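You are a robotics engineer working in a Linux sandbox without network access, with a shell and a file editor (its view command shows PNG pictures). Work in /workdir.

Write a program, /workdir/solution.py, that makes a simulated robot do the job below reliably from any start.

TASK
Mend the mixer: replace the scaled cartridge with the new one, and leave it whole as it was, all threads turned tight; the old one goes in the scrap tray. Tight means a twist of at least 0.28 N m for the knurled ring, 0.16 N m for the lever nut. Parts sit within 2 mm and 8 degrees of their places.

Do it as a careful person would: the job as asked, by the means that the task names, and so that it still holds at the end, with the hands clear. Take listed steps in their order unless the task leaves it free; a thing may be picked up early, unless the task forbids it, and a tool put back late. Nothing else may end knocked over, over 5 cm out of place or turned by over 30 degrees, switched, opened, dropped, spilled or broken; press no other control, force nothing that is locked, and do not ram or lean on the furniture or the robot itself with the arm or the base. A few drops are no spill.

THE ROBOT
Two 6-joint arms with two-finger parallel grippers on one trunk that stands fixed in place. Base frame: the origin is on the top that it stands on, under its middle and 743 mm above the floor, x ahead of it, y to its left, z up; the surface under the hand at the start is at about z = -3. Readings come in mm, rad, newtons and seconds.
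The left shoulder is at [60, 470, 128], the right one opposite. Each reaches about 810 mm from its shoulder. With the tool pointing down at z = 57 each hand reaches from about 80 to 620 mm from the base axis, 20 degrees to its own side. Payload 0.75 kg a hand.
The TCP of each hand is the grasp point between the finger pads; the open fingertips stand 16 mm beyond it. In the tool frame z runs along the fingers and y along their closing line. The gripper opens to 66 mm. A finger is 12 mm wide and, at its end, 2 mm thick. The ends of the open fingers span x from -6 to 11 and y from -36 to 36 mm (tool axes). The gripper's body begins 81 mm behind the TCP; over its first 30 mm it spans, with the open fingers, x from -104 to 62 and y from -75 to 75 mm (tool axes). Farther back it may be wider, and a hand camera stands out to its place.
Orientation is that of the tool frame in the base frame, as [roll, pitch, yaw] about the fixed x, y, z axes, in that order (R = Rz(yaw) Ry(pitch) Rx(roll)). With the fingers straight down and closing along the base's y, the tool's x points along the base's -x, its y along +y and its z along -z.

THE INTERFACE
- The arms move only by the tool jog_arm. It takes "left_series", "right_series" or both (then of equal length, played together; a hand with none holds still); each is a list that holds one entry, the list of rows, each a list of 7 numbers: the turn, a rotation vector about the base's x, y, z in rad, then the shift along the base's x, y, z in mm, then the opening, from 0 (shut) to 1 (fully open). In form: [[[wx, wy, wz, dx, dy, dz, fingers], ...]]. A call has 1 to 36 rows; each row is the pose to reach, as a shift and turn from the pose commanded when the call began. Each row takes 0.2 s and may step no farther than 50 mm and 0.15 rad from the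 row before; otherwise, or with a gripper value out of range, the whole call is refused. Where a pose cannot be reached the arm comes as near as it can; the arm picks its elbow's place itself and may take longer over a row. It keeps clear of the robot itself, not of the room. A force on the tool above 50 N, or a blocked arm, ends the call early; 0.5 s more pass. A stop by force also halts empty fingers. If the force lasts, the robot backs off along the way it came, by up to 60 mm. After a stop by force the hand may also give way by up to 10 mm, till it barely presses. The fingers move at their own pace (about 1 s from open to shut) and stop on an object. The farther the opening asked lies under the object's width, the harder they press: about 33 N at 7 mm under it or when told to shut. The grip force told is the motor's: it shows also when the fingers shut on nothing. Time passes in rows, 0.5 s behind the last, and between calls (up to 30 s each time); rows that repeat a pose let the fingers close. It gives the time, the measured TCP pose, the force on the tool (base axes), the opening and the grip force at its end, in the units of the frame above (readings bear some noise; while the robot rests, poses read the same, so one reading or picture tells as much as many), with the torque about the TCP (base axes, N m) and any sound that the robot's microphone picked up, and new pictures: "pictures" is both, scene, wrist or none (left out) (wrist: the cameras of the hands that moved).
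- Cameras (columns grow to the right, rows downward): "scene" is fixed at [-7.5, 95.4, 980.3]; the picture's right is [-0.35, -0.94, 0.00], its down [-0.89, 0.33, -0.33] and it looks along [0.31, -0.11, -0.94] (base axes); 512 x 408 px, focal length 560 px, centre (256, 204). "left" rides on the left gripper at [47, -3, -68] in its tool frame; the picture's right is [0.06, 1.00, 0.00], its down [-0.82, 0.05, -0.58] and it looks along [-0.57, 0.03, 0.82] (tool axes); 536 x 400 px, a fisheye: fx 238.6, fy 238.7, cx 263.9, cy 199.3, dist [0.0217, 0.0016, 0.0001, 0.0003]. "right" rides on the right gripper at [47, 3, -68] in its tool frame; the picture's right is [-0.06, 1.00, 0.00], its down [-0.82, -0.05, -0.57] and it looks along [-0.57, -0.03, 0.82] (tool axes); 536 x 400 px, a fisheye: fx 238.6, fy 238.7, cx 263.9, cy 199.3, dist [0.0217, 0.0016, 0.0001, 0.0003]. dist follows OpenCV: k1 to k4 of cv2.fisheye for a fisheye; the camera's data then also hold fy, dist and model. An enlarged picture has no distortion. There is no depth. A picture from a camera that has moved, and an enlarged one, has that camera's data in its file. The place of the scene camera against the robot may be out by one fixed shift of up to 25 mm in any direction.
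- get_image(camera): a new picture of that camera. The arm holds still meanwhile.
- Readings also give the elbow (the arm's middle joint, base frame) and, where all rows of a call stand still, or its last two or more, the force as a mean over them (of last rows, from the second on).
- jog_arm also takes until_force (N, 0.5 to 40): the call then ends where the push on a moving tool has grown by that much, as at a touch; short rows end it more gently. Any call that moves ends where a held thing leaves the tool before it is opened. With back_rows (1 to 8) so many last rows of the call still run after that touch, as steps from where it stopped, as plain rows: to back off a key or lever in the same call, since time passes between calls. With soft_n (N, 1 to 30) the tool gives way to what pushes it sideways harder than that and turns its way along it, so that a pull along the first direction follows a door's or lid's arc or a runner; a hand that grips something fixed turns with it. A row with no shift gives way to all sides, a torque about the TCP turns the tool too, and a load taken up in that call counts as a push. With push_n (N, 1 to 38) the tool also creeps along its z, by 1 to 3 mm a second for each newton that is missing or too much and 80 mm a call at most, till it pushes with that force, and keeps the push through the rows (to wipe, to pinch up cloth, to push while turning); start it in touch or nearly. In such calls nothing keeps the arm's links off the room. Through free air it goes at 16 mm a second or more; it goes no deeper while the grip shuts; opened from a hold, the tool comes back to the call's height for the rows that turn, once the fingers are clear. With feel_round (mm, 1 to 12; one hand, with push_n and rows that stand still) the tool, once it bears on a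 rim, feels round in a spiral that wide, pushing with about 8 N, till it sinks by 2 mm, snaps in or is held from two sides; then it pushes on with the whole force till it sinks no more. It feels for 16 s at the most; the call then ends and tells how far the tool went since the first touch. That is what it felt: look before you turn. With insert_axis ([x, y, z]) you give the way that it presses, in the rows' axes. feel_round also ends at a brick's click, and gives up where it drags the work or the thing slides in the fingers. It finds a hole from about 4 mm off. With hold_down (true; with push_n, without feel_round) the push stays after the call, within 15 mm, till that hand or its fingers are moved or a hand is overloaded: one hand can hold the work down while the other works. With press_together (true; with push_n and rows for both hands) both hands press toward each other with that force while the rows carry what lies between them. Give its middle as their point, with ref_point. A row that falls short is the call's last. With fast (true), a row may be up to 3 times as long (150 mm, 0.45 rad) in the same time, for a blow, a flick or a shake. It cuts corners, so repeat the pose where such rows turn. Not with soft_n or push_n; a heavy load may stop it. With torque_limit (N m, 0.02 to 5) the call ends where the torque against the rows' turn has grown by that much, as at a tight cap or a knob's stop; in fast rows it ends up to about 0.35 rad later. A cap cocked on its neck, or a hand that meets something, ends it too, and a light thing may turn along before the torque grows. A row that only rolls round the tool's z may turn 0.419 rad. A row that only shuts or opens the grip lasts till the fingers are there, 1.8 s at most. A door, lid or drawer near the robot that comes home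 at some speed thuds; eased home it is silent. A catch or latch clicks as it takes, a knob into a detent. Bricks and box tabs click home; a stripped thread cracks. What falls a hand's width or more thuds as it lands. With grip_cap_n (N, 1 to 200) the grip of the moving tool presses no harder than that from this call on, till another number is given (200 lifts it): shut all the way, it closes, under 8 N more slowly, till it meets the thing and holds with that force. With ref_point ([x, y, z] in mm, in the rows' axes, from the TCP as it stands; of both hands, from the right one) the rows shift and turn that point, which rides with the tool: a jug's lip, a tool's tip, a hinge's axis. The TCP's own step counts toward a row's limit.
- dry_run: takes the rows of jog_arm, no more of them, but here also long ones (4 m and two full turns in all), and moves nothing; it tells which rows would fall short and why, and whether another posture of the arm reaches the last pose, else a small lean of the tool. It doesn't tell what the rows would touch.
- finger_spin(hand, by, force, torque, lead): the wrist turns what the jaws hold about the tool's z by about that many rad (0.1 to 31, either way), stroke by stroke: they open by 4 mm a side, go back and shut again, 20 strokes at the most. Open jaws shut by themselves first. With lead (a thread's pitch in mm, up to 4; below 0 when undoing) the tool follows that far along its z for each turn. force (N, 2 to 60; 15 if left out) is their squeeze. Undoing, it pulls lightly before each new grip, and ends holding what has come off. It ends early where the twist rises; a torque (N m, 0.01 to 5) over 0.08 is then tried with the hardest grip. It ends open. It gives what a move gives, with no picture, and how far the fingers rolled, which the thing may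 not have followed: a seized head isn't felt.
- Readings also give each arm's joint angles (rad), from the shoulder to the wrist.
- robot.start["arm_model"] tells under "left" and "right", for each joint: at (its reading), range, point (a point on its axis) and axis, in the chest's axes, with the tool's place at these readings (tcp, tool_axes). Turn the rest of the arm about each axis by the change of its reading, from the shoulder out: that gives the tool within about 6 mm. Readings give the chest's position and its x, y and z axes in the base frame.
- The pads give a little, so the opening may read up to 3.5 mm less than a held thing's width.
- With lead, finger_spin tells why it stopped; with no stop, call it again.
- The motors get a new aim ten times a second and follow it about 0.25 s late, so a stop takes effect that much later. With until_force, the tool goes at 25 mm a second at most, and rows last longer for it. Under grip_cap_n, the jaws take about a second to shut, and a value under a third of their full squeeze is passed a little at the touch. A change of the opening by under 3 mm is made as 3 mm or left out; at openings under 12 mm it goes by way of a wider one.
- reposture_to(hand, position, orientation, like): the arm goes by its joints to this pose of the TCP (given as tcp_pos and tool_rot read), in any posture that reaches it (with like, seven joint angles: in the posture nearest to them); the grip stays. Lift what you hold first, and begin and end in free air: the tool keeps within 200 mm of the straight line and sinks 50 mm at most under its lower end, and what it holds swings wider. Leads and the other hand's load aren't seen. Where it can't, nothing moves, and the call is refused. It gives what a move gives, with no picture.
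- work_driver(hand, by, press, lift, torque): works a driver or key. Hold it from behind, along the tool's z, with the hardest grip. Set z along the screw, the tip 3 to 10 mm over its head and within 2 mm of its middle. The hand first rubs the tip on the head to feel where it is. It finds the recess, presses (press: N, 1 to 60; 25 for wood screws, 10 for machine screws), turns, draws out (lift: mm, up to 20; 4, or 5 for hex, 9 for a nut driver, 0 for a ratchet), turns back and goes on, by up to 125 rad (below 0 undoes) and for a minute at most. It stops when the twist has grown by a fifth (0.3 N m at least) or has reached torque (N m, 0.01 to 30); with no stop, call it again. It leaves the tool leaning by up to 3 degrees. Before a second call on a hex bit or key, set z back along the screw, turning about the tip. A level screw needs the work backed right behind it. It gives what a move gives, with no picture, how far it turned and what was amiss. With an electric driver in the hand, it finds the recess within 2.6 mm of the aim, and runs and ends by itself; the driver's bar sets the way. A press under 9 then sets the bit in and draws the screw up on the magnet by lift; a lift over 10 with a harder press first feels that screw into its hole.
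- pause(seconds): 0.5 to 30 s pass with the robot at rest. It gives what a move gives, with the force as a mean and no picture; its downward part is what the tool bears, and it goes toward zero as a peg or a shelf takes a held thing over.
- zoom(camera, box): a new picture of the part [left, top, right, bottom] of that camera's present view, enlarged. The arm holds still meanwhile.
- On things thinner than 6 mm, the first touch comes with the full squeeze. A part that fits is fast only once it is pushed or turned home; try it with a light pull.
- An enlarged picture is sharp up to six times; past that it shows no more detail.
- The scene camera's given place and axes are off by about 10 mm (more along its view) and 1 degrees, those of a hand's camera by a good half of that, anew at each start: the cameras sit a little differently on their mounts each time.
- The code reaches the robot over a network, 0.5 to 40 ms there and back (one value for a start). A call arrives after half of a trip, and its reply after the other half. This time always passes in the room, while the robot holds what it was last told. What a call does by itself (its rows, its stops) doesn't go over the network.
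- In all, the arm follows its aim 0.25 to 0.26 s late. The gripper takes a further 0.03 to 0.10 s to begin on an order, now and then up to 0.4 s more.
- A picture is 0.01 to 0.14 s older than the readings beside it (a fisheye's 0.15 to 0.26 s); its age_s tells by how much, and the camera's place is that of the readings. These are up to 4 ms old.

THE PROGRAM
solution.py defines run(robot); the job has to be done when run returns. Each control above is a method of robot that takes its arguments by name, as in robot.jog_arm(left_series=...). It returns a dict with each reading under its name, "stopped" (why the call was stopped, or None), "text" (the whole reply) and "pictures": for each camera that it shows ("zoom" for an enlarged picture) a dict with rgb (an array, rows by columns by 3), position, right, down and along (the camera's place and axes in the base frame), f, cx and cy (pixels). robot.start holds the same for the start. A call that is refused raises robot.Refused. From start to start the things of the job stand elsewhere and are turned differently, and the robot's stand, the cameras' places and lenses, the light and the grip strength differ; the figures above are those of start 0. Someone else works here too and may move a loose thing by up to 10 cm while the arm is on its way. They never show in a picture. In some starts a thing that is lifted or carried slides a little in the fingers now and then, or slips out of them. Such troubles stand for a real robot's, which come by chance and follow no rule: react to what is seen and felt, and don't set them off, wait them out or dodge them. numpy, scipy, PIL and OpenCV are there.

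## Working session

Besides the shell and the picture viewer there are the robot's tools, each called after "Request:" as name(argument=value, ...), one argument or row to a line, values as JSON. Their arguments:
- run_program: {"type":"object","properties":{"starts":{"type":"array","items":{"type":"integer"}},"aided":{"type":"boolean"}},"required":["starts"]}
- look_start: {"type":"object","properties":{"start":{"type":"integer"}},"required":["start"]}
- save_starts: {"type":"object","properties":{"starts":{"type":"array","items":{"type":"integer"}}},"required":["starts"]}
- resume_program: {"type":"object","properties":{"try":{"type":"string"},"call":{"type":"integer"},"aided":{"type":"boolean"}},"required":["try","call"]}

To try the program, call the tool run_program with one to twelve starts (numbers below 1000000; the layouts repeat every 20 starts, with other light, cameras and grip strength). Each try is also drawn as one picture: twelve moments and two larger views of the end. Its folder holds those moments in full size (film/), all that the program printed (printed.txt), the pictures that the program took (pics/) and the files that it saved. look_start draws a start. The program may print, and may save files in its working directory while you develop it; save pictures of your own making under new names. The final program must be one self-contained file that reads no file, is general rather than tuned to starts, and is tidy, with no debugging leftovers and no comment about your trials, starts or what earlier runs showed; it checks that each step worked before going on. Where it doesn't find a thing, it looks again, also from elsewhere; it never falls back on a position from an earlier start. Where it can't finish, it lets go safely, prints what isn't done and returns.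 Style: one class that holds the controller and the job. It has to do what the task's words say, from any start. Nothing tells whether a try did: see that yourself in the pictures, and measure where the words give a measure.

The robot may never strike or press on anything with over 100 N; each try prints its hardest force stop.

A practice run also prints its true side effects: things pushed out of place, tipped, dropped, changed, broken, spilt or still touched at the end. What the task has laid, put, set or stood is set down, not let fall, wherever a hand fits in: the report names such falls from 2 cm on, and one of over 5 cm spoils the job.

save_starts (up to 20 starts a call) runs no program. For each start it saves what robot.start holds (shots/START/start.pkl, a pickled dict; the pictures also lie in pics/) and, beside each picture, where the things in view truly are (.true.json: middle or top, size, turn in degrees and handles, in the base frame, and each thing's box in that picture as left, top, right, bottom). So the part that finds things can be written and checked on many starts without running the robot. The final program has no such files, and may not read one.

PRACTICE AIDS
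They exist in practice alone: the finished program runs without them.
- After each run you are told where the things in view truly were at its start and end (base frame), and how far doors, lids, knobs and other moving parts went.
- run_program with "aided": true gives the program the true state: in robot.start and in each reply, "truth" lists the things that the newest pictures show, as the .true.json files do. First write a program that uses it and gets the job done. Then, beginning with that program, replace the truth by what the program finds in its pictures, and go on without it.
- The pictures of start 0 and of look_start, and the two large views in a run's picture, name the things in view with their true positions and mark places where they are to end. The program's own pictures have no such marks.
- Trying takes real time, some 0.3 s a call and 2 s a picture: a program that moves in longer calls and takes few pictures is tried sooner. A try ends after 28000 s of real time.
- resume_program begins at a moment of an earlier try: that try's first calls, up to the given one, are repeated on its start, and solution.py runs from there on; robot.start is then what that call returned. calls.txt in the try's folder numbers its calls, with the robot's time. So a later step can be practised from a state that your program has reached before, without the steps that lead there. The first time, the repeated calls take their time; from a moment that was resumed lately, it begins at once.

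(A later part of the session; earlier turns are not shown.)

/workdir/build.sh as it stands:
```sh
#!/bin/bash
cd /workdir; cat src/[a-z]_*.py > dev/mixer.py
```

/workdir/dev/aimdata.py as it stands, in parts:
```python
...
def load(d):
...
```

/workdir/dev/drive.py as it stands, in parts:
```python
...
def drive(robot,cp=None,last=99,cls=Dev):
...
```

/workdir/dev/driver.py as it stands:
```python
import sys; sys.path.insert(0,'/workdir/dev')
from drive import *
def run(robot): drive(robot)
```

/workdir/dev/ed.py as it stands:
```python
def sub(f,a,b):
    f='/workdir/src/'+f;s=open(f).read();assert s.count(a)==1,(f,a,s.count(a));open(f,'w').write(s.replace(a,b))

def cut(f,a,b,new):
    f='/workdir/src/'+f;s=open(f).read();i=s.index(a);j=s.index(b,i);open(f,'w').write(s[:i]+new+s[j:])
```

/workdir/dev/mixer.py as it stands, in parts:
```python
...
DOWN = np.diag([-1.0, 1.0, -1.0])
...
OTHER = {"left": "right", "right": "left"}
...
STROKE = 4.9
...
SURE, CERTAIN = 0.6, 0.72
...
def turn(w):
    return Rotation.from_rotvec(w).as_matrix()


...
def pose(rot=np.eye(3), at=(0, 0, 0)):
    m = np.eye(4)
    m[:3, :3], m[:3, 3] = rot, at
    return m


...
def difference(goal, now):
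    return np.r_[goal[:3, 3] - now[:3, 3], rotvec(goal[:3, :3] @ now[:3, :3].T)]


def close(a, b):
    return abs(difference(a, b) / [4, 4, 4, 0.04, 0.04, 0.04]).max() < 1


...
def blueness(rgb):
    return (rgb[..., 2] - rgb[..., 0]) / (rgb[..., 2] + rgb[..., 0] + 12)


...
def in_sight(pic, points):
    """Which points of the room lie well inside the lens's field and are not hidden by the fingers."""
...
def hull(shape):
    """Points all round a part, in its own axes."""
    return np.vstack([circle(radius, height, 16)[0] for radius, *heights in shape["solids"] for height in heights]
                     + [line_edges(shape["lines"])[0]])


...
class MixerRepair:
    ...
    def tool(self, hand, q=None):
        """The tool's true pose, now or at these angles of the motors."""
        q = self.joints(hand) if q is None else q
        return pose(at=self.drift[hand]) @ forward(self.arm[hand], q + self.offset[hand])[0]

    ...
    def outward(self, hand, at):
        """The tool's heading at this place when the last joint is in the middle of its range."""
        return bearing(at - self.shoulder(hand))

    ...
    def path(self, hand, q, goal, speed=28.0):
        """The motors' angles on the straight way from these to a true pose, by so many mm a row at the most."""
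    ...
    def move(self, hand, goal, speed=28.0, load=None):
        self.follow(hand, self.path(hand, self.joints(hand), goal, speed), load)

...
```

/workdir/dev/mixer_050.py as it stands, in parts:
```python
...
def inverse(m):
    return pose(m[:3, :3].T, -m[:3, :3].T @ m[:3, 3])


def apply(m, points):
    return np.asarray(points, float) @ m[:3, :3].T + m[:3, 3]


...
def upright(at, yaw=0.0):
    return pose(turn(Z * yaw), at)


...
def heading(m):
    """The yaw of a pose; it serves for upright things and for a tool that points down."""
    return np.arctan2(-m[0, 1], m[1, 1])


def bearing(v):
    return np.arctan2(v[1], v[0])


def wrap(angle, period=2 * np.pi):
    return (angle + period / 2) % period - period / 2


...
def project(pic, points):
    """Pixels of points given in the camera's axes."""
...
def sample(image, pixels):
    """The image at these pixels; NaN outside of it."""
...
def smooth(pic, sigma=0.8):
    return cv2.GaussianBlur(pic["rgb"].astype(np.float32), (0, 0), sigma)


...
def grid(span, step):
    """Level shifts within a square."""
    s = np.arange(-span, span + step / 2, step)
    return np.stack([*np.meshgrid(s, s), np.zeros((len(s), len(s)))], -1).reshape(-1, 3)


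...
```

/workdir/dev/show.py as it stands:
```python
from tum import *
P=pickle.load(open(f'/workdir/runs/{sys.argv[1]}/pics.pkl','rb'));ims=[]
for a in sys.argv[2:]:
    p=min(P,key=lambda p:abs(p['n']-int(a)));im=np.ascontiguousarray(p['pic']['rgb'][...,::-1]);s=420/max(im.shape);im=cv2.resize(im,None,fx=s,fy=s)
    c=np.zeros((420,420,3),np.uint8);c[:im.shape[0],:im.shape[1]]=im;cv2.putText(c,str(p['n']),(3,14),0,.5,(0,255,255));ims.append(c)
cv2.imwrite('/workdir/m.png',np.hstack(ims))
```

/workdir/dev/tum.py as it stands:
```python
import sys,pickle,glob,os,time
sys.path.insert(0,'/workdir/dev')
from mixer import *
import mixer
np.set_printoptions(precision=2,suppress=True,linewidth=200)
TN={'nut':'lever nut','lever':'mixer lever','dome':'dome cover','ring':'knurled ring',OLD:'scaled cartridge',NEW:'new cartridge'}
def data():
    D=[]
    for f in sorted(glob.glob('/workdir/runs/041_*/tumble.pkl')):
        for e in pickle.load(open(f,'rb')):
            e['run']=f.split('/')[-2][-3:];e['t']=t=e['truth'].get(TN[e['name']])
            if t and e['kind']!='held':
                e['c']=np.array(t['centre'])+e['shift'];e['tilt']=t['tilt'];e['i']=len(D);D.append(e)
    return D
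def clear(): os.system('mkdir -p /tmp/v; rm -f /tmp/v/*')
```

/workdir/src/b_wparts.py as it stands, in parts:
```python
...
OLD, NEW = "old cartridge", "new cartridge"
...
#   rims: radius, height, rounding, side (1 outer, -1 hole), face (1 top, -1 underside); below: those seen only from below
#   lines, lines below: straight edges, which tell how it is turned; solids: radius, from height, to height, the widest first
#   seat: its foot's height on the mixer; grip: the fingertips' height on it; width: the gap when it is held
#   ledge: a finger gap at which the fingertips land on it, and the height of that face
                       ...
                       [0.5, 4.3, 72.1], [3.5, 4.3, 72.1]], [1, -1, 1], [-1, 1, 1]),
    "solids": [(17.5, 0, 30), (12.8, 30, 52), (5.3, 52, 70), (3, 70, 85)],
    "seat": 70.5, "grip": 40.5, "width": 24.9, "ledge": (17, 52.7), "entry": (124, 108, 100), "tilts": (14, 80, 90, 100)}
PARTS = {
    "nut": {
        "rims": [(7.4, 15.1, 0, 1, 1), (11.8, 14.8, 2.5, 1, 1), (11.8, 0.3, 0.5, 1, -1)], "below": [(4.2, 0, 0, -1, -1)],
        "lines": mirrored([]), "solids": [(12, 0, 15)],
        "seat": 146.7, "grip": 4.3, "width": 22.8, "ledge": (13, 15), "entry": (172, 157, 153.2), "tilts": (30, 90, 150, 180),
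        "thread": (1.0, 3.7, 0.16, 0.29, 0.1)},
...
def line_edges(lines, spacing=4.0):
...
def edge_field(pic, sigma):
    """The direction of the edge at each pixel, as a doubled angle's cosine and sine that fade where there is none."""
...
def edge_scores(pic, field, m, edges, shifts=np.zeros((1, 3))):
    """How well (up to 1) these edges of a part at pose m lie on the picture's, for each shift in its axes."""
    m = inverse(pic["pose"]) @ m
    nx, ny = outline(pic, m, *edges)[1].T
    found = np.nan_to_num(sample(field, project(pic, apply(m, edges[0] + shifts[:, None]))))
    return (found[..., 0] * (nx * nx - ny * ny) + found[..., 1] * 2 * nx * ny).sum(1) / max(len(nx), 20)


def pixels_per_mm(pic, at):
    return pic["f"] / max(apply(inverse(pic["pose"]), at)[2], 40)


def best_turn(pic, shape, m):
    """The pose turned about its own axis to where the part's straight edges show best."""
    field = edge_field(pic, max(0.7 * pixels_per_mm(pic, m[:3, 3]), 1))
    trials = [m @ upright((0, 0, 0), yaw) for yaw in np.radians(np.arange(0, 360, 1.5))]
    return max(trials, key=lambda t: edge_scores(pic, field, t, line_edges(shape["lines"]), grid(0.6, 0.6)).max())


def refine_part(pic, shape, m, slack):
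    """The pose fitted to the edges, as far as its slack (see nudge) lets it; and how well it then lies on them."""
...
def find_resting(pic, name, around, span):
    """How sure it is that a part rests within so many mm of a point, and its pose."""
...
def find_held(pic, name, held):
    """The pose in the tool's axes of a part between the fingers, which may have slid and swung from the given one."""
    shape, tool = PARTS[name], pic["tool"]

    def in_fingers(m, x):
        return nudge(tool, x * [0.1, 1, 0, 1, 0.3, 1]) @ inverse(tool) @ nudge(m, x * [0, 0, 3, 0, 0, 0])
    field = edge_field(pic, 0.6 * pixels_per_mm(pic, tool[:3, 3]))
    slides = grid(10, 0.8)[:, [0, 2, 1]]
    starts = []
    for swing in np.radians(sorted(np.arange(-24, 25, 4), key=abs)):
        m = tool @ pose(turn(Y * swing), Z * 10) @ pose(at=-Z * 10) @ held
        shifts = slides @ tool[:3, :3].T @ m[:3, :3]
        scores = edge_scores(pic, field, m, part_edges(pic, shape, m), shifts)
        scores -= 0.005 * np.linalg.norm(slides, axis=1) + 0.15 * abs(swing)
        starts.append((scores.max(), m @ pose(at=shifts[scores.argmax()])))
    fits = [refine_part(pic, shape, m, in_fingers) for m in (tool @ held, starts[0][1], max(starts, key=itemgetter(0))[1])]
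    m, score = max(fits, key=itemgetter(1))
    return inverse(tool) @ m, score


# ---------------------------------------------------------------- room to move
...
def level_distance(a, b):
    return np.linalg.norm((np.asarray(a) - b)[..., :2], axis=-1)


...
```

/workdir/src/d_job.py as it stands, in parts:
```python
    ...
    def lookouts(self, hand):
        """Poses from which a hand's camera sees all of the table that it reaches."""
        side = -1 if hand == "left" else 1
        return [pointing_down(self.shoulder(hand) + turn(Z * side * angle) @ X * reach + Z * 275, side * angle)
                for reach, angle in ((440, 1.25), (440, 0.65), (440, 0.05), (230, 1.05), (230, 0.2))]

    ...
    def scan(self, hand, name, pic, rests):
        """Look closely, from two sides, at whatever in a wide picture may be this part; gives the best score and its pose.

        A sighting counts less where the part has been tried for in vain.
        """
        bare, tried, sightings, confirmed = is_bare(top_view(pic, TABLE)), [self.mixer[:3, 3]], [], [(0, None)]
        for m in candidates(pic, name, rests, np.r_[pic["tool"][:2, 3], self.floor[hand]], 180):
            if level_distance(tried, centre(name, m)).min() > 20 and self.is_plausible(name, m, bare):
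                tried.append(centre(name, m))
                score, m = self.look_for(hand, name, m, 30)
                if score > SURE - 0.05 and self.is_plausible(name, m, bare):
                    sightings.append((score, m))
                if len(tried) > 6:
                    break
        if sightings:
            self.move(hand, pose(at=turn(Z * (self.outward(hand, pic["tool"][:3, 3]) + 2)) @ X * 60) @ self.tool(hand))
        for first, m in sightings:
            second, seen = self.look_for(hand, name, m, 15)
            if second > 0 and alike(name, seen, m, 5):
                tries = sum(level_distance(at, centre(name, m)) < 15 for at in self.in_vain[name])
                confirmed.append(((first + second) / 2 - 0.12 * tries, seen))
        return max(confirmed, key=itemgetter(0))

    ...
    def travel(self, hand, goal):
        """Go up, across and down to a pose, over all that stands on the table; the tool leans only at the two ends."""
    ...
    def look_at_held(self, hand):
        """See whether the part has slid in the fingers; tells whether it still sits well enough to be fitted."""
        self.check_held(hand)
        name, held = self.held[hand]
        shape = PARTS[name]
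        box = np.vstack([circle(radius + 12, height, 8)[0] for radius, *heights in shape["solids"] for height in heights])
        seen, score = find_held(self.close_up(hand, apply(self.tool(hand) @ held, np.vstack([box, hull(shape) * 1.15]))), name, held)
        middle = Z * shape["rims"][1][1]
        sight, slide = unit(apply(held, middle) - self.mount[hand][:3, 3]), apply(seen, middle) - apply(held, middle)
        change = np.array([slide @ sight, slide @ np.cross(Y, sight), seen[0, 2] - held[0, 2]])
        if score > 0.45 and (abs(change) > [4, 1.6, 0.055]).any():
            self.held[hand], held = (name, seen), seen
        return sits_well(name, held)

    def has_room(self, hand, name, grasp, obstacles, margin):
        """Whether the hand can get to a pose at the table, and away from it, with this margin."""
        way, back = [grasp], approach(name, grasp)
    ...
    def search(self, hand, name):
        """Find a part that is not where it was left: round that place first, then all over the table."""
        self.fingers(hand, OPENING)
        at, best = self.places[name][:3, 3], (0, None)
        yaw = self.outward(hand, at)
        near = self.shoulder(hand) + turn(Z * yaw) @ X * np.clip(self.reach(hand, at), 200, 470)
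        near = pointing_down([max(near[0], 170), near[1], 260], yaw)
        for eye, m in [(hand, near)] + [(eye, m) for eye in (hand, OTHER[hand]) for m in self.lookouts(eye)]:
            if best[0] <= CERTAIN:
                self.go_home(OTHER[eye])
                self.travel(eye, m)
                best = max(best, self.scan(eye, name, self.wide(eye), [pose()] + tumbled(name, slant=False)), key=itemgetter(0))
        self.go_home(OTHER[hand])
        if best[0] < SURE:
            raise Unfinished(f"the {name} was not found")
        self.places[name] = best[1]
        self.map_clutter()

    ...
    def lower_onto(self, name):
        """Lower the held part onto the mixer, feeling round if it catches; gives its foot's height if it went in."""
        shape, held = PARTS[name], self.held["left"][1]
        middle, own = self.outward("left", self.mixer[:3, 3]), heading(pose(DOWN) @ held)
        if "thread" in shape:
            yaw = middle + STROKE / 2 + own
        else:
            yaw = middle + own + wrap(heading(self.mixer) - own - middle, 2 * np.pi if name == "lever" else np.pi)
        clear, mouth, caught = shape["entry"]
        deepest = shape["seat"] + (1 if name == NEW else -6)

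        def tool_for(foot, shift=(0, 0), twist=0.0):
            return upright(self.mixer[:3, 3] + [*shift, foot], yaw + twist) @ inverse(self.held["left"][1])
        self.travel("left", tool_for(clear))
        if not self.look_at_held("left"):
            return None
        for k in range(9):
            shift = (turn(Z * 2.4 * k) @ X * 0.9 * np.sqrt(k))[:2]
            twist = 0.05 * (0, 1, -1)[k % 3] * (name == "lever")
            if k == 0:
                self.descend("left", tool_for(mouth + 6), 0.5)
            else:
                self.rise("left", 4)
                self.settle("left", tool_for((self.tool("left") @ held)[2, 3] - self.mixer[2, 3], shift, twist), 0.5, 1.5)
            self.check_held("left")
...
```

```bash
cd /workdir && PYTHONPATH=dev python3 - <<'E'
from ed import sub,cut
sub('b_wparts.py','''    """The pose turned about its own axis to where the part's straight edges show best."""
    field = edge_field(pic, max(0.7 * pixels_per_mm(pic, m[:3, 3]), 1))
    trials = [m @ upright((0, 0, 0), yaw) for yaw in np.radians(np.arange(0, 360, 1.5))]
    return max(trials, key=lambda t: edge_scores(pic, field, t, line_edges(shape["lines"]), grid(0.6, 0.6)).max())
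''','''    """The pose turned about its own axis to where the part's straight edges and white marks show best."""
    field = edge_field(pic, max(0.7 * pixels_per_mm(pic, m[:3, 3]), 1))
    trials = [m @ upright((0, 0, 0), yaw) for yaw in np.radians(np.arange(0, 360, 1.5))]
    scores = np.array([edge_scores(pic, field, t, line_edges(shape["lines"]), grid(0.6, 0.6)).max() for t in trials])
    if "marks" in shape:
        pixels = project(pic, [apply(inverse(pic["pose"]) @ t, shape["marks"]) for t in trials])
        whiteness = np.nan_to_num(sample(smooth(pic).min(2), pixels)).mean(1)
        scores += whiteness / (whiteness.max() + 1)
    return trials[scores.argmax()]
''')
sub('b_wparts.py','''    "solids": [(17.5, 0, 30),''','''    "marks": np.outer([-10, -8.5, -7, 7, 8.5, 10], X) + 52.8 * Z,
    "solids": [(17.5, 0, 30),''')
sub('b_wparts.py','''#   lines, lines below: straight edges, which tell how it is turned; solids: radius, from height, to height, the widest first
''','''#   lines, lines below, marks: straight edges and white points, which tell how it is turned
#   solids: radius, from height, to height, the widest first
''')
sub('b_wparts.py','''    m, score = max(fits, key=itemgetter(1))
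    return''','''    m, score = max(fits, key=itemgetter(1))
    if name == NEW:
        m, score = refine_part(pic, shape, best_turn(pic, shape, m), in_fingers)
    return''')
E
./build.sh; cd dev; cat > t_yaw.py <<'E'
from tum import *
import mixer_050 as old
from multiprocessing import Pool
def one(p):
    t=p['truth'][TN[NEW]];true=np.radians(t['yaw']+90)+p['dy'];e=lambda m:round(np.degrees(wrap(heading(m)-true,np.pi)),1)
    if 'used' in p:
        sc,m=find_resting(p['used'],NEW,p['around'],p['span']);eye=apply(inverse(m),p['used']['pose'][:3,3])
        return 'near' if eye[2]<150 else 'far',p['tag'],p['n'],e(p['found'][1]),e(m),round(sc,2),round(abs(np.degrees(wrap(bearing(eye),np.pi))))
    pic=p['pic'];m,sc=find_held(pic,NEW,pic['held'][1]);m0,_=old.find_held(pic,NEW,pic['held'][1])
    return 'held',p['tag'],p['n'],e(pic['tool']@pic['held'][1]),e(pic['tool']@m),round(sc,2),e(pic['tool']@m0)
if __name__=='__main__':
    L=[];cv2.setNumThreads(1)
    for d in sorted(sum((glob.glob(f'/workdir/runs/{a}*') for a in sys.argv[1:]),[])):
        P=pickle.load(open(d+'/pics.pkl','rb'));t0=next(p['truth']['dome cover'] for p in P if 'dome cover' in p['truth'])
        dy=heading(P[-1]['mixer'])-np.radians(t0['yaw']+90)
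        for p in P:
            if p.get('name')==NEW and p['span']==15 and p['n']>120 and p['found'][0]>.6 or (p['pic']['held'] or [0])[0]==NEW and p['pic'].get('model')!='fisheye': L.append(dict(p,tag=d[-3:],dy=dy))
    R=Pool(2).map(one,L,1)
    for k in('far','near','held'):
        r=[x for x in R if x[0]==k];print(k,len(r),'old',np.percentile([abs(x[3]) for x in r],[50,90,100]),'new',np.percentile([abs(x[4]) for x in r],[50,90,100]))
        for x in r:
            if max(abs(x[3]),abs(x[4]))>4.5: print('  ',*x)
E
python3 t_yaw.py 050 051
```

```text
far 45 old [0.6  1.36 1.7 ] new [0.6  1.36 1.7 ]
near 35 old [ 0.5   1.62 89.8 ] new [0.4  1.46 2.2 ]
   near 612 469 89.8 0.1 0.88 1
held 40 old [ 1.    5.03 90.  ] new [ 0.45  1.6  89.9 ]
   held 602 469 -4.9 0.2 0.87 0.2
   held 607 490 5.0 0.9 0.87 0.9
   held 612 479 90.0 89.9 0.71 89.9
   held 612 645 -47.9 -0.3 0.8 -63.1
   held 612 811 -7.1 0.7 0.86 -0.9
   held 618 551 5.3 -0.5 0.77 -0.5
```

```bash
cd /workdir/dev && python3 show.py 051_start612 469 479 645
```

```text
(no output)
```

View /workdir/m.png

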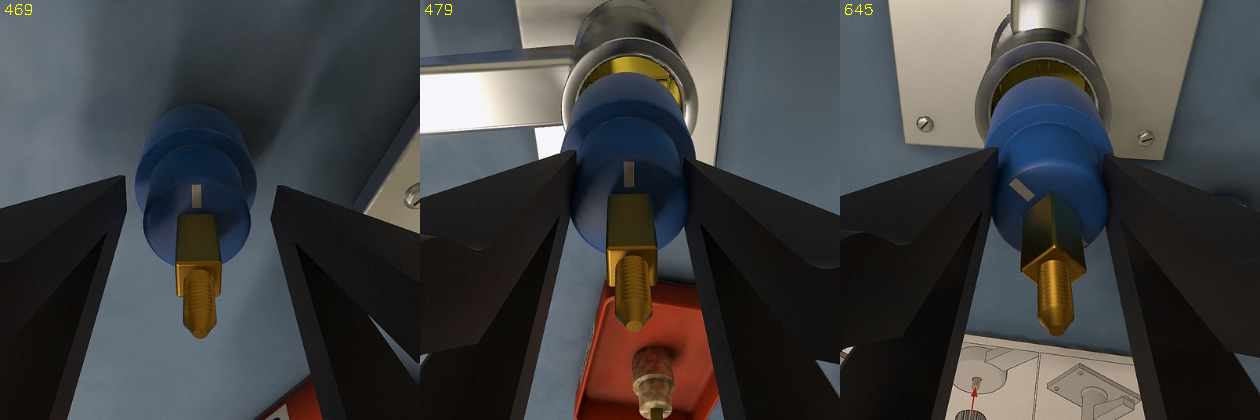

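```bash
cd /workdir && PYTHONPATH=dev python3 - <<'E'
from ed import sub,cut
sub('b_wparts.py','''        whiteness = np.nan_to_num(sample(smooth(pic).min(2), pixels)).mean(1)
        scores += whiteness / (whiteness.max() + 1)
''','''        scores -= 2 * np.nan_to_num(blueness(sample(smooth(pic), pixels))).clip(0).mean(1)
''')
sub('d_job.py','''        if score > 0.45 and (abs(change) > [4, 1.6, 0.055]).any():
            self.held[hand], held = (name, seen), seen
        return''','''        if score > 0.45 and (abs(change) > [4, 1.6, 0.055]).any():
            held = seen
        elif score > SURE:
            held = held @ upright((0, 0, 0), heading(inverse(held) @ seen))
        self.held[hand] = name, held
        return''')
sub('d_job.py','''(440, 0.05), (230, 1.05), (230, 0.2))]''','''(440, 0.05), (230, 0.2), (230, 1.05), (240, 1.75))]''')
sub('d_job.py','''        for eye, m in [(hand, near)] + [(eye, m) for eye in (hand, OTHER[hand]) for m in self.lookouts(eye)]:
''','''        for eye, m in [(hand, near)] + [(eye, m) for eye in (hand, OTHER[hand])
                                        for m in sorted(self.lookouts(eye), key=lambda m: level_distance(m[:3, 3], at))]:
''')
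cut('d_job.py','''        shape, held = PARTS[name], self.held["left"][1]
''','''        for k in range(9):''','''        shape, middle = PARTS[name], self.outward("left", self.mixer[:3, 3])
        clear, mouth, caught = shape["entry"]
        deepest = shape["seat"] + (1 if name == NEW else -6)

        def tool_for(foot, shift=(0, 0), twist=0.0):
            held = self.held["left"][1]
            yaw = middle + heading(pose(DOWN) @ held)
            yaw += STROKE / 2 if "thread" in shape else wrap(heading(self.mixer) - yaw, 2 * np.pi if name == "lever" else np.pi)
            return upright(self.mixer[:3, 3] + [*shift, foot], yaw + twist) @ inverse(held)
        self.travel("left", tool_for(clear))
        if not self.look_at_held("left"):
            return None
        held = self.held["left"][1]
        if abs(difference(tool_for(clear), self.tool("left"))[5]) > 0.1:
            self.move("left", tool_for(clear))
''')
E
./build.sh; grep -n -A32 "def lower_onto" src/d_job.py; cd dev; python3 t_yaw.py 050 051; grep -h -A1 "lower_onto lever$" ../runs/05[01]*/log.txt | grep seen
```

```text
485:    def lower_onto(self, name):
486-        """Lower the held part onto the mixer, feeling round if it catches; gives its foot's height if it went in."""
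487-        shape, middle = PARTS[name], self.outward("left", self.mixer[:3, 3])
488-        clear, mouth, caught = shape["entry"]
489-        deepest = shape["seat"] + (1 if name == NEW else -6)
490-
491-        def tool_for(foot, shift=(0, 0), twist=0.0):
492-            held = self.held["left"][1]
493-            yaw = middle + heading(pose(DOWN) @ held)
494-            yaw += STROKE / 2 if "thread" in shape else wrap(heading(self.mixer) - yaw, 2 * np.pi if name == "lever" else np.pi)
495-            return upright(self.mixer[:3, 3] + [*shift, foot], yaw + twist) @ inverse(held)
496-        self.travel("left", tool_for(clear))
497-        if not self.look_at_held("left"):
498-            return None
499-        held = self.held["left"][1]
500-        if abs(difference(tool_for(clear), self.tool("left"))[5]) > 0.1:
501-            self.move("left", tool_for(clear))
502-        for k in range(9):
503-            shift = (turn(Z * 2.4 * k) @ X * 0.9 * np.sqrt(k))[:2]
504-            twist = 0.05 * (0, 1, -1)[k % 3] * (name == "lever")
505-            if k == 0:
506-                self.descend("left", tool_for(mouth + 6), 0.5)
507-            else:
508-                self.rise("left", 4)
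509-                self.settle("left", tool_for((self.tool("left") @ held)[2, 3] - self.mixer[2, 3], shift, twist), 0.5, 1.5)
510-            self.check_held("left")
511-            goal = tool_for(deepest, shift, twist)
512-            foot = deepest + self.press("left", goal, 6)
513-            if name == NEW and deepest + 4 < foot < mouth - 1:
514-                foot = deepest + self.press("left", goal, 16)
515-            if foot < caught:
516-                return foot
517-        self.rise("left", clear - foot)
far 45 old [0.6  1.36 1.7 ] new [0.6  1.36 1.7 ]
near 35 old [ 0.5   1.62 89.8 ] new [0.4  1.46 2.9 ]
   near 612 469 89.8 0.1 0.88 1
held 40 old [ 1.    5.03 90.  ] new [0.4  1.32 2.4 ]
   held 602 469 -4.9 0.2 0.87 0.2
   held 607 490 5.0 0.9 0.87 0.9
   held 612 479 90.0 0.4 0.87 89.9
   held 612 645 -47.9 -0.1 0.79 -63.1
   held 612 811 -7.1 0.7 0.86 -0.9
   held 618 551 5.3 -0.6 0.77 -0.5
   seen [ 0.5  0.2 19.5] pitch -1.0 dyaw 0.5 score 0.79
   seen [ 0.5  0.  19.1] pitch -1.3 dyaw 2.0 score 0.90
   seen [ 1.3  0.  19.1] pitch -1.2 dyaw 0.1 score 0.84
   seen [ 0.9  0.1 19.4] pitch -0.8 dyaw 1.1 score 0.82
   seen [ 0.7 -0.  19.1] pitch -1.7 dyaw 0.2 score 0.87
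   seen [-0.5  0.  20.4] pitch -0.6 dyaw -0.0 score 0.84
   seen [ 0.1 -0.  21. ] pitch -0.9 dyaw -0.1 score 0.87
   seen [ 1.1 -0.3 20. ] pitch -0.8 dyaw -0.3 score 0.82
   seen [ 1.  -0.  19.8] pitch -1.5 dyaw 0.1 score 0.88
   seen [ 0.8 -0.  19.5] pitch -1.2 dyaw -0.2 score 0.86
   seen [ 2.1 -0.1 18.1] pitch -3.7 dyaw 0.1 score 0.86
   seen [ 0.8  0.1 19.9] pitch -1.5 dyaw 0.9 score 0.82
   seen [ 1.9 -0.3 16.9] pitch -1.5 dyaw 1.2 score 0.88
   seen [ 0.1  0.1 18.9] pitch 1.8 dyaw 0.7 score 0.86
   seen [ 0.6  0.  19.8] pitch -1.1 dyaw -1.2 score 0.87
   seen [ 0.2  0.1 21.8] pitch -1.8 dyaw 0.6 score 0.77
   seen [ 1.3  0.  19.6] pitch -1.1 dyaw 0.9 score 0.83
   seen [ 1.1 -0.2 19. ] pitch -1.2 dyaw -1.5 score 0.84
   seen [ 1.7  0.  18.9] pitch -1.1 dyaw 0.6 score 0.86
   seen [-0.1 -0.2 18.8] pitch -1.3 dyaw 1.1 score 0.80
   seen [ 1.   0.1 19.6] pitch -1.5 dyaw 0.8 score 0.83
   seen [ 1.8  0.2 20.2] pitch -7.6 dyaw 1.5 score 0.77
   seen [-0.7 -0.7 21.7] pitch 1.9 dyaw 0.1 score 0.80
   seen [ 0.1  0.2 19.8] pitch -1.4 dyaw -0.2 score 0.88
```

```bash
cd /workdir && PYTHONPATH=dev python3 - <<'E'
from ed import sub,cut
sub('d_job.py','''        elif score > SURE:
            held = held @''','''        elif score > SURE and name == NEW:
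            held = held @''')
E
./build.sh; grep "checkpoint" runs/051_start621/log.txt | tail -3; cat > solution.py <<'E'
import sys; sys.path.insert(0,'/workdir/dev')
from drive import *
def run(robot): drive(robot,'/workdir/runs/051_start621/cp_7.pkl')
E
```

```text
== checkpoint 7 call 463 t 705.8
    log('#',k,what);step();job.done=k+1;checkpoint(job,str(k))
== checkpoint fail call 611 t 1016.1
```

Request:
resume_program(
  try="051_start621",
  call=463,
  aided=true,
)

```text
start 621: the program ran to its end; ended at 1059 s after 183 calls; force stops 0; side effects: none; picture: runs/052_start621/film.png
truly, at the start (base frame, mm): new cartridge middle [253.0, 282.0, 42.0], turned -60.0 degrees; mixer lever middle [148.0, 188.0, 137.0], turned -77.0 degrees; dome cover middle [179.0, 195.0, 117.0], turned -77.0 degrees; lever nut middle [179.0, 195.0, 154.0], turned 36.0 degrees; scrap tray top [163.0, -92.0, 2.0], turned 79.0 degrees; leaflet middle [500.0, 350.0, 131.0], turned -87.0 degrees
truly, at the end (base frame, mm): new cartridge middle [180.0, 195.0, 112.0], turned -77.0 degrees; mixer lever middle [285.0, 33.0, 9.0], turned 27.0 degrees; knurled ring middle [-63.0, 136.0, 7.0], turned -173.0 degrees; dome cover middle [340.0, 304.0, 9.0], turned 124.0 degrees; lever nut middle [305.0, 182.0, 6.0], turned -20.0 degrees; scaled cartridge middle [163.0, -94.0, 46.0], turned -175.0 degrees; scrap tray top [163.0, -92.0, 2.0], turned 79.0 degrees; leaflet middle [500.0, 350.0, 131.0], turned -87.0 degrees
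FAILED fit the ring Unfinished('the ring was not found')
```

```bash
cd /workdir && head -24 runs/052_start621/log.txt | cut -c1-130; cd dev; python3 - <<'E'
from tum import *
P=pickle.load(open('/workdir/runs/052_start621/pics.pkl','rb'));W=[p for p in P if p['pic'].get('model')=='fisheye']
for p in W[:3]: print(p['n'],p['pic']['tool'][:3,3],in_sight(p['pic'],apply(upright([-63,140,0]),hull(PARTS['ring']))).mean())
cv2.imwrite('/workdir/m.png',np.hstack([p['pic']['rgb'][...,::-1] for p in W[:3]]))
E
```

```text
# 8 fit the ring
> pick left ring
 [463] best_grasp left ring [-23.6 191.8  -1.4]@-161/0 -> (-1.86, 0) 
 [469] look_for left ring [-23.6 191.8  -1.4]@-161/0 15 -> (0, None) 
 > search left ring
  [476] look_for left ring [177.1 167.2  -1.4]@-0/0 30 -> (0.59, [178.9 171.6  33. ]@-136/163) 
  [478] look_for left ring [233.  265.5  18.9]@-165/90 30 -> (0.43, [216.5 261.   18.7]@12/85) 
  [480] look_for left ring [ 79.6 159.7  16.6]@-0/180 30 -> (0.38, [ 57.9 153.2  19. ]@101/89) 
  [482] look_for left ring [104.6 164.7  16.6]@-0/180 30 -> (0.36, [ 76.3 157.1  18.9]@100/89) 
  [484] look_for left ring [193.3 216.   -1.4]@-0/0 30 -> (0.45, [176.3 183.   30.1]@91/154) 
  [486] look_for left ring [142.8 265.   18.9]@105/90 30 -> (0.43, [164.5 289.3  22.1]@-75/93) 
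  [492] look_for left ring [-67.5 136.   -1.4]@-0/0 30 -> (0.95, [-66.7 136.8  -1.4]@0/0) 
  [494] look_for left ring [127.  246.3  18.9]@105/90 30 -> (0.48, [125.7 248.6  27.7]@105/92) 
  [496] look_for left ring [ 82.5 141.   -1.4]@-0/0 30 -> (0.31, [ 79.5 177.   15.7]@-75/68) 
  [498] look_for left ring [25.3 54.  18.9]@15/90 30 -> (0.30, [22.  34.  -1.4]@-0/0) 
  [500] look_for left ring [181.3 280.9  18.9]@90/90 30 -> (0.49, [180.1 258.5  18.8]@103/95) 
  [502] look_for left ring [-24.  131.   18.9]@150/90 30 -> (0.96, [-66.7 136.8  -1.4]@-0/0) 
  [505] look_for left ring [-66.7 136.8  -1.4]@0/0 15 -> (0.46, [-51.4 149.1  16.4]@-0/176) 
  [507] look_for left ring [-66.7 136.8  -1.4]@-0/0 15 -> (0.41, [-52.1 148.4  22. ]@87/155) 
  [512] look_for left ring [335.6 297.4  18.9]@-15/90 30 -> (0.62, [338.5 300.2  -1.4]@0/0) 
  [514] look_for left ring [ 35.2 118.2  18.9]@60/90 30 -> (0.26, [ 47.2 133.3  19.6]@-90/168) 
  [516] look_for left ring [146.5 126.7  -1.4]@-0/0 30 -> (0.33, [178.2 153.8  34. ]@-136/155) 
  [518] look_for left ring [182.9 379.2  18.9]@180/90 30 -> (0.41, [146.  374.9  21.3]@-91/97) 
  [520] look_for left ring [ 76.5 139.2  16.6]@-0/180 30 -> (0.52, [105.1 180.7  13.8]@-75/69) 
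474 [169.57 192.22 260.66] 0.1875
490 [ 16.26 233.55 274.22] 1.0
510 [172.78 270.4  275.82] 1.0
```

View /workdir/m.png

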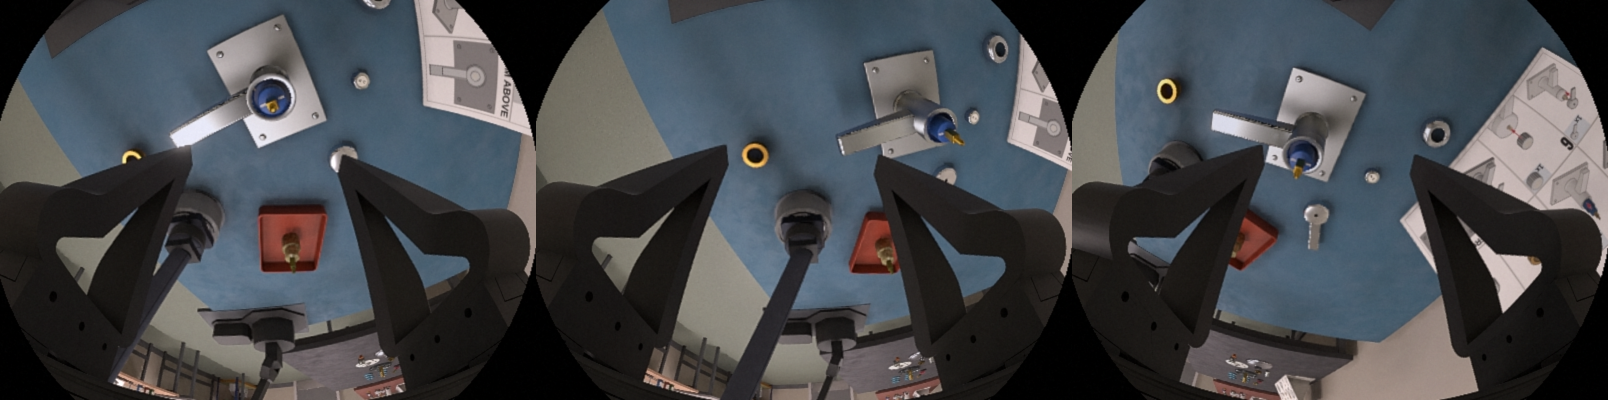

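```bash
cd /workdir && PYTHONPATH=dev python3 - <<'E'
from ed import sub,cut
sub('d_job.py','''        if sightings:
            self.move(hand, pose(at=turn(Z * (self.outward(hand, pic["tool"][:3, 3]) + 2)) @ X * 60) @ self.tool(hand))
        for first, m in sightings:
''','''        shifts = [turn(Z * (self.outward(hand, pic["tool"][:3, 3]) + angle)) @ X * 60 for angle in (2.3, 1.7, -2.3, -1.7)]
        for first, m in sightings:
            points = apply(m, hull(PARTS[name]))[:, None] + grid(15, 15)
            aside = pose(at=max(shifts, key=lambda shift: in_sight(pic, points - shift).sum())) @ pic["tool"]
            if not close(aside, self.tool(hand)):
                self.move(hand, aside)
''')
E
./build.sh; cd dev; python3 show.py 052_start621 505
```

```text
(no output)
```

View /workdir/m.png

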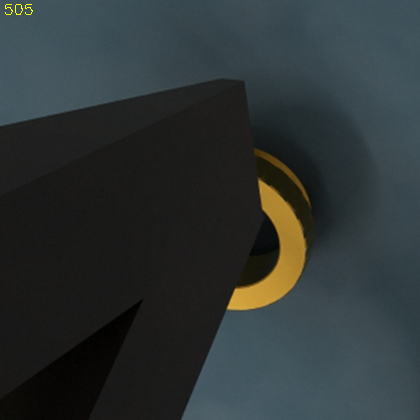

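Request:
resume_program(
  try="051_start621",
  call=463,
  aided=true,
)

```text
start 621: the program ran to its end; ended at 1299 s after 472 calls; force stops 0; side effects: none; picture: runs/053_start621/film.png
truly, at the start (base frame, mm): new cartridge middle [253.0, 282.0, 42.0], turned -60.0 degrees; mixer lever middle [148.0, 188.0, 137.0], turned -77.0 degrees; dome cover middle [179.0, 195.0, 117.0], turned -77.0 degrees; lever nut middle [179.0, 195.0, 154.0], turned 36.0 degrees; scrap tray top [163.0, -92.0, 2.0], turned 79.0 degrees; leaflet middle [500.0, 350.0, 131.0], turned -87.0 degrees
truly, at the end (base frame, mm): new cartridge middle [179.0, 196.0, 112.0], turned -77.0 degrees; mixer lever middle [147.0, 188.0, 139.0], turned -77.0 degrees; knurled ring middle [179.0, 195.0, 108.0], turned 14.0 degrees; dome cover middle [179.0, 195.0, 117.0], turned 136.0 degrees; lever nut middle [179.0, 195.0, 152.0], turned 98.0 degrees; scaled cartridge middle [163.0, -94.0, 46.0], turned -175.0 degrees; scrap tray top [163.0, -92.0, 2.0], turned 79.0 degrees; leaflet middle [500.0, 350.0, 131.0], turned -87.0 degrees
done in 768
```

```bash
cd /workdir && cp dev/driver.py solution.py; df -h /workdir | tail -1
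```

```text
/dev/vda        252G   11G   71G  13% /
```

Request:
run_program(
  starts=[624,625,626,627,628,629,630,631,632,633,634,635],
  aided=true,
)

```text
start 624: the program ran to its end; ended at 1237 s after 917 calls; force stops 0; side effects: none; picture: runs/054_start624/film.png
truly, at the start (base frame, mm): new cartridge middle [125.0, 55.0, 35.0], turned -140.0 degrees; mixer lever middle [242.0, 136.0, 132.0], turned -98.0 degrees; dome cover middle [274.0, 132.0, 110.0], turned -98.0 degrees; lever nut middle [274.0, 132.0, 146.0], turned -18.0 degrees; scrap tray top [216.0, -124.0, -5.0], turned -97.0 degrees; leaflet middle [575.0, 212.0, 124.0], turned -101.0 degrees
truly, at the end (base frame, mm): new cartridge middle [274.0, 132.0, 105.0], turned -99.0 degrees; mixer lever middle [241.0, 136.0, 132.0], turned -99.0 degrees; knurled ring middle [274.0, 132.0, 101.0], turned 116.0 degrees; dome cover middle [274.0, 132.0, 110.0], turned -103.0 degrees; lever nut middle [274.0, 132.0, 146.0], turned 56.0 degrees; scaled cartridge middle [212.0, -133.0, 39.0], turned 146.0 degrees; scrap tray top [216.0, -124.0, -5.0], turned -97.0 degrees; leaflet middle [575.0, 212.0, 124.0], turned -101.0 degrees
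done in 1565

start 625: the program ran to its end; ended at 1360 s after 993 calls; force stops 0; side effects: none; picture: runs/054_start625/film.png
truly, at the start (base frame, mm): new cartridge middle [273.0, -53.0, 42.0], turned -56.0 degrees; mixer lever middle [288.0, 76.0, 139.0], turned -85.0 degrees; dome cover middle [321.0, 79.0, 117.0], turned -85.0 degrees; lever nut middle [321.0, 79.0, 153.0], turned 29.0 degrees; scrap tray top [459.0, -159.0, 3.0], turned -158.0 degrees; leaflet middle [547.0, 210.0, 131.0], turned -84.0 degrees; scrap tray middle [459.0, -159.0, 14.0], turned -158.0 degrees
truly, at the end (base frame, mm): new cartridge middle [320.0, 79.0, 112.0], turned -85.0 degrees; mixer lever middle [288.0, 77.0, 139.0], turned -86.0 degrees; knurled ring middle [321.0, 79.0, 108.0], turned -147.0 degrees; dome cover middle [321.0, 79.0, 117.0], turned -86.0 degrees; lever nut middle [321.0, 79.0, 153.0], turned 28.0 degrees; scaled cartridge middle [443.0, -173.0, 46.0], turned -103.0 degrees; scrap tray top [459.0, -159.0, 3.0], turned -158.0 degrees; leaflet middle [547.0, 210.0, 131.0], turned -84.0 degrees
done in 1702

start 626: the program ran to its end; ended at 1356 s after 975 calls; force stops 0; side effects: none; picture: runs/054_start626/film.png
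truly, at the start (base frame, mm): new cartridge middle [172.0, -131.0, 41.0], turned -110.0 degrees; mixer lever middle [202.0, 122.0, 139.0], turned -83.0 degrees; dome cover middle [235.0, 126.0, 117.0], turned -83.0 degrees; lever nut middle [235.0, 126.0, 152.0], turned -83.0 degrees; scrap tray top [335.0, -112.0, 2.0], turned -92.0 degrees; scrap tray middle [335.0, -112.0, 13.0], turned -92.0 degrees; leaflet middle [552.0, 114.0, 131.0], turned -81.0 degrees
truly, at the end (base frame, mm): new cartridge middle [235.0, 126.0, 111.0], turned 97.0 degrees; mixer lever middle [203.0, 122.0, 139.0], turned -82.0 degrees; knurled ring middle [235.0, 126.0, 108.0], turned -82.0 degrees; dome cover middle [235.0, 126.0, 117.0], turned -107.0 degrees; lever nut middle [235.0, 126.0, 152.0], turned 116.0 degrees; scaled cartridge middle [329.0, -119.0, 45.0], turned -87.0 degrees; scrap tray top [335.0, -112.0, 2.0], turned -92.0 degrees
done in 1652

start 627: the program ran to its end; ended at 1377 s after 1019 calls; force stops 0; side effects: none; picture: runs/054_start627/film.png
truly, at the start (base frame, mm): new cartridge middle [166.0, -102.0, 42.0], turned -107.0 degrees; mixer lever middle [229.0, 110.0, 140.0], turned -91.0 degrees; dome cover middle [262.0, 109.0, 118.0], turned -91.0 degrees; lever nut middle [262.0, 109.0, 153.0], turned -91.0 degrees; scrap tray top [317.0, -156.0, 3.0], turned -92.0 degrees; scrap tray middle [317.0, -156.0, 14.0], turned -92.0 degrees; leaflet middle [528.0, 208.0, 132.0], turned -89.0 degrees
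truly, at the end (base frame, mm): new cartridge middle [261.0, 109.0, 112.0], turned 88.0 degrees; mixer lever middle [229.0, 110.0, 140.0], turned -92.0 degrees; dome cover middle [262.0, 109.0, 118.0], turned -79.0 degrees; lever nut middle [262.0, 109.0, 153.0], turned 115.0 degrees; scaled cartridge middle [310.0, -156.0, 46.0], turned -90.0 degrees; scrap tray top [317.0, -156.0, 3.0], turned -92.0 degrees; leaflet middle [528.0, 208.0, 132.0], turned -89.0 degrees; scrap tray middle [317.0, -156.0, 14.0], turned -92.0 degrees
done in 1694

start 628: the program ran to its end; ended at 1337 s after 1007 calls; force stops 0; side effects: none; picture: runs/054_start628/film.png
truly, at the start (base frame, mm): new cartridge middle [125.0, 25.0, 41.0], turned -89.0 degrees; mixer lever middle [191.0, 70.0, 138.0], turned -95.0 degrees; dome cover middle [223.0, 67.0, 116.0], turned -95.0 degrees; lever nut middle [223.0, 67.0, 152.0], turned 22.0 degrees; scrap tray top [274.0, -217.0, 2.0], turned -106.0 degrees; leaflet middle [520.0, 152.0, 130.0], turned -108.0 degrees; scrap tray middle [274.0, -217.0, 13.0], turned -106.0 degrees
truly, at the end (base frame, mm): new cartridge middle [223.0, 68.0, 111.0], turned -96.0 degrees; mixer lever middle [191.0, 70.0, 139.0], turned -95.0 degrees; knurled ring middle [223.0, 67.0, 108.0], turned -42.0 degrees; dome cover middle [223.0, 67.0, 116.0], turned -50.0 degrees; lever nut middle [223.0, 67.0, 152.0], turned 78.0 degrees; scaled cartridge middle [278.0, -220.0, 45.0], turned -177.0 degrees; scrap tray top [274.0, -217.0, 2.0], turned -106.0 degrees; scrap tray middle [274.0, -217.0, 13.0], turned -106.0 degrees; leaflet middle [520.0, 152.0, 130.0], turned -108.0 degrees
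done in 1691

start 629: the program ran to its end; ended at 1313 s after 967 calls; force stops 0; side effects: none; picture: runs/054_start629/film.png
truly, at the start (base frame, mm): new cartridge middle [230.0, -69.0, 37.0], turned -25.0 degrees; mixer lever middle [253.0, 146.0, 134.0], turned -93.0 degrees; dome cover middle [285.0, 144.0, 113.0], turned -93.0 degrees; lever nut middle [285.0, 144.0, 149.0], turned 51.0 degrees; scrap tray top [343.0, -46.0, -2.0], turned -94.0 degrees; leaflet middle [606.0, 133.0, 127.0], turned -80.0 degrees; scrap tray middle [343.0, -46.0, 9.0], turned -94.0 degrees
truly, at the end (base frame, mm): new cartridge middle [285.0, 144.0, 107.0], turned -94.0 degrees; mixer lever middle [252.0, 146.0, 135.0], turned -94.0 degrees; knurled ring middle [285.0, 144.0, 104.0], turned -89.0 degrees; dome cover middle [285.0, 144.0, 113.0], turned 162.0 degrees; lever nut middle [285.0, 144.0, 148.0], turned 29.0 degrees; scaled cartridge middle [321.0, -75.0, 41.0], turned -86.0 degrees; scrap tray top [343.0, -46.0, -2.0], turned -93.0 degrees
done in 1637

start 630: the program ran to its end; ended at 1156 s after 863 calls; force stops 0; side effects: none; picture: runs/054_start630/film.png
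truly, at the start (base frame, mm): new cartridge middle [36.0, 125.0, 37.0], turned -148.0 degrees; mixer lever middle [190.0, 214.0, 134.0], turned -76.0 degrees; dome cover middle [222.0, 222.0, 112.0], turned -76.0 degrees; lever nut middle [222.0, 222.0, 148.0], turned -76.0 degrees; scrap tray top [148.0, -37.0, -2.0], turned 92.0 degrees; leaflet middle [527.0, 332.0, 126.0], turned -93.0 degrees
truly, at the end (base frame, mm): new cartridge middle [222.0, 222.0, 107.0], turned -75.0 degrees; mixer lever middle [190.0, 215.0, 134.0], turned -77.0 degrees; dome cover middle [222.0, 222.0, 112.0], turned -135.0 degrees; lever nut middle [222.0, 222.0, 148.0], turned -104.0 degrees; scaled cartridge middle [131.0, -11.0, 41.0], turned -171.0 degrees; scrap tray top [148.0, -37.0, -2.0], turned 92.0 degrees; leaflet middle [527.0, 332.0, 126.0], turned -93.0 degrees
done in 1450

start 631: the program ran to its end; ended at 1220 s after 917 calls; force stops 0; side effects: none; picture: runs/054_start631/film.png
truly, at the start (base frame, mm): new cartridge middle [173.0, 14.0, 34.0], turned -91.0 degrees; mixer lever middle [264.0, 118.0, 130.0], turned -98.0 degrees; dome cover middle [297.0, 114.0, 110.0], turned -98.0 degrees; lever nut middle [297.0, 114.0, 146.0], turned -40.0 degrees; scrap tray top [405.0, -164.0, -5.0], turned -90.0 degrees; scrap tray middle [405.0, -164.0, 6.0], turned -90.0 degrees; leaflet middle [637.0, -44.0, 124.0], turned -105.0 degrees
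truly, at the end (base frame, mm): mixer lever middle [264.0, 119.0, 132.0], turned -99.0 degrees; knurled ring middle [297.0, 114.0, 101.0], turned -36.0 degrees; dome cover middle [297.0, 114.0, 110.0], turned -96.0 degrees; lever nut middle [297.0, 114.0, 145.0], turned 103.0 degrees; scaled cartridge middle [399.0, -169.0, 38.0], turned -93.0 degrees; scrap tray top [405.0, -164.0, -5.0], turned -90.0 degrees; scrap tray middle [405.0, -164.0, 6.0], turned -90.0 degrees
done in 1520

start 632: the program ran to its end; ended at 1394 s after 1034 calls; force stops 0; side effects: none; picture: runs/054_start632/film.png
truly, at the start (base frame, mm): new cartridge middle [207.0, -22.0, 35.0], turned -133.0 degrees; mixer lever middle [274.0, 109.0, 130.0], turned -88.0 degrees; dome cover middle [307.0, 110.0, 110.0], turned -88.0 degrees; lever nut middle [307.0, 110.0, 147.0], turned -64.0 degrees; scrap tray top [339.0, -132.0, -5.0], turned -102.0 degrees; scrap tray middle [339.0, -132.0, 6.0], turned -102.0 degrees; leaflet middle [627.0, 28.0, 124.0], turned -95.0 degrees
truly, at the end (base frame, mm): new cartridge middle [306.0, 110.0, 105.0], turned -88.0 degrees; mixer lever middle [274.0, 109.0, 132.0], turned -87.0 degrees; knurled ring middle [307.0, 110.0, 101.0], turned 41.0 degrees; dome cover middle [307.0, 110.0, 110.0], turned -94.0 degrees; lever nut middle [307.0, 110.0, 146.0], turned -33.0 degrees; scaled cartridge middle [334.0, -139.0, 39.0], turned -90.0 degrees; scrap tray top [339.0, -132.0, -5.0], turned -102.0 degrees
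done in 1734

start 633: the program ran to its end; ended at 1332 s after 991 calls; force stops 0; side effects: none; picture: runs/054_start633/film.png
truly, at the start (base frame, mm): new cartridge middle [325.0, 151.0, 42.0], turned -111.0 degrees; mixer lever middle [192.0, 145.0, 139.0], turned -92.0 degrees; dome cover middle [224.0, 144.0, 117.0], turned -92.0 degrees; lever nut middle [224.0, 144.0, 152.0], turned -92.0 degrees; scrap tray top [348.0, -108.0, 2.0], turned -65.0 degrees; leaflet middle [548.0, 231.0, 131.0], turned -96.0 degrees
truly, at the end (base frame, mm): new cartridge middle [225.0, 143.0, 112.0], turned -91.0 degrees; mixer lever middle [193.0, 144.0, 139.0], turned -92.0 degrees; knurled ring middle [224.0, 144.0, 108.0], turned 114.0 degrees; dome cover middle [224.0, 144.0, 117.0], turned -28.0 degrees; lever nut middle [224.0, 144.0, 152.0], turned -121.0 degrees; scaled cartridge middle [346.0, -109.0, 46.0], turned -89.0 degrees; scrap tray top [348.0, -108.0, 2.0], turned -65.0 degrees; leaflet middle [548.0, 231.0, 131.0], turned -96.0 degrees
done in 1708

start 634: the program ran to its end; ended at 1238 s after 940 calls; force stops 0; side effects: none; picture: runs/054_start634/film.png
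truly, at the start (base frame, mm): new cartridge middle [142.0, 8.0, 42.0], turned -67.0 degrees; mixer lever middle [213.0, 160.0, 137.0], turned -78.0 degrees; dome cover middle [245.0, 166.0, 118.0], turned -78.0 degrees; lever nut middle [245.0, 166.0, 154.0], turned -7.0 degrees; scrap tray top [272.0, -109.0, 3.0], turned -49.0 degrees; leaflet middle [579.0, 181.0, 132.0], turned -90.0 degrees
truly, at the end (base frame, mm): new cartridge middle [245.0, 166.0, 112.0], turned -79.0 degrees; mixer lever middle [214.0, 159.0, 140.0], turned -78.0 degrees; dome cover middle [245.0, 166.0, 118.0], turned -3.0 degrees; lever nut middle [245.0, 166.0, 153.0], turned 107.0 degrees; scaled cartridge middle [269.0, -109.0, 46.0], turned -92.0 degrees; scrap tray top [272.0, -109.0, 3.0], turned -49.0 degrees
done in 1540

start 635: the program ran to its end; ended at 1246 s after 934 calls; force stops 0; side effects: none; picture: runs/054_start635/film.png
truly, at the start (base frame, mm): new cartridge middle [135.0, 14.0, 42.0], turned -41.0 degrees; mixer lever middle [276.0, 97.0, 138.0], turned -88.0 degrees; dome cover middle [309.0, 98.0, 117.0], turned -88.0 degrees; lever nut middle [309.0, 98.0, 153.0], turned -121.0 degrees; scrap tray top [388.0, -49.0, 2.0], turned 7.0 degrees; scrap tray middle [388.0, -49.0, 13.0], turned 7.0 degrees; leaflet middle [646.0, 50.0, 131.0], turned -83.0 degrees
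truly, at the end (base frame, mm): new cartridge middle [309.0, 98.0, 112.0], turned -89.0 degrees; mixer lever middle [276.0, 97.0, 139.0], turned -90.0 degrees; knurled ring middle [309.0, 98.0, 108.0], turned 6.0 degrees; dome cover middle [309.0, 98.0, 117.0], turned 93.0 degrees; lever nut middle [309.0, 98.0, 152.0], turned 21.0 degrees; scaled cartridge middle [349.0, -75.0, 46.0], turned -99.0 degrees; scrap tray top [388.0, -49.0, 2.0], turned 7.0 degrees
done in 1549
```

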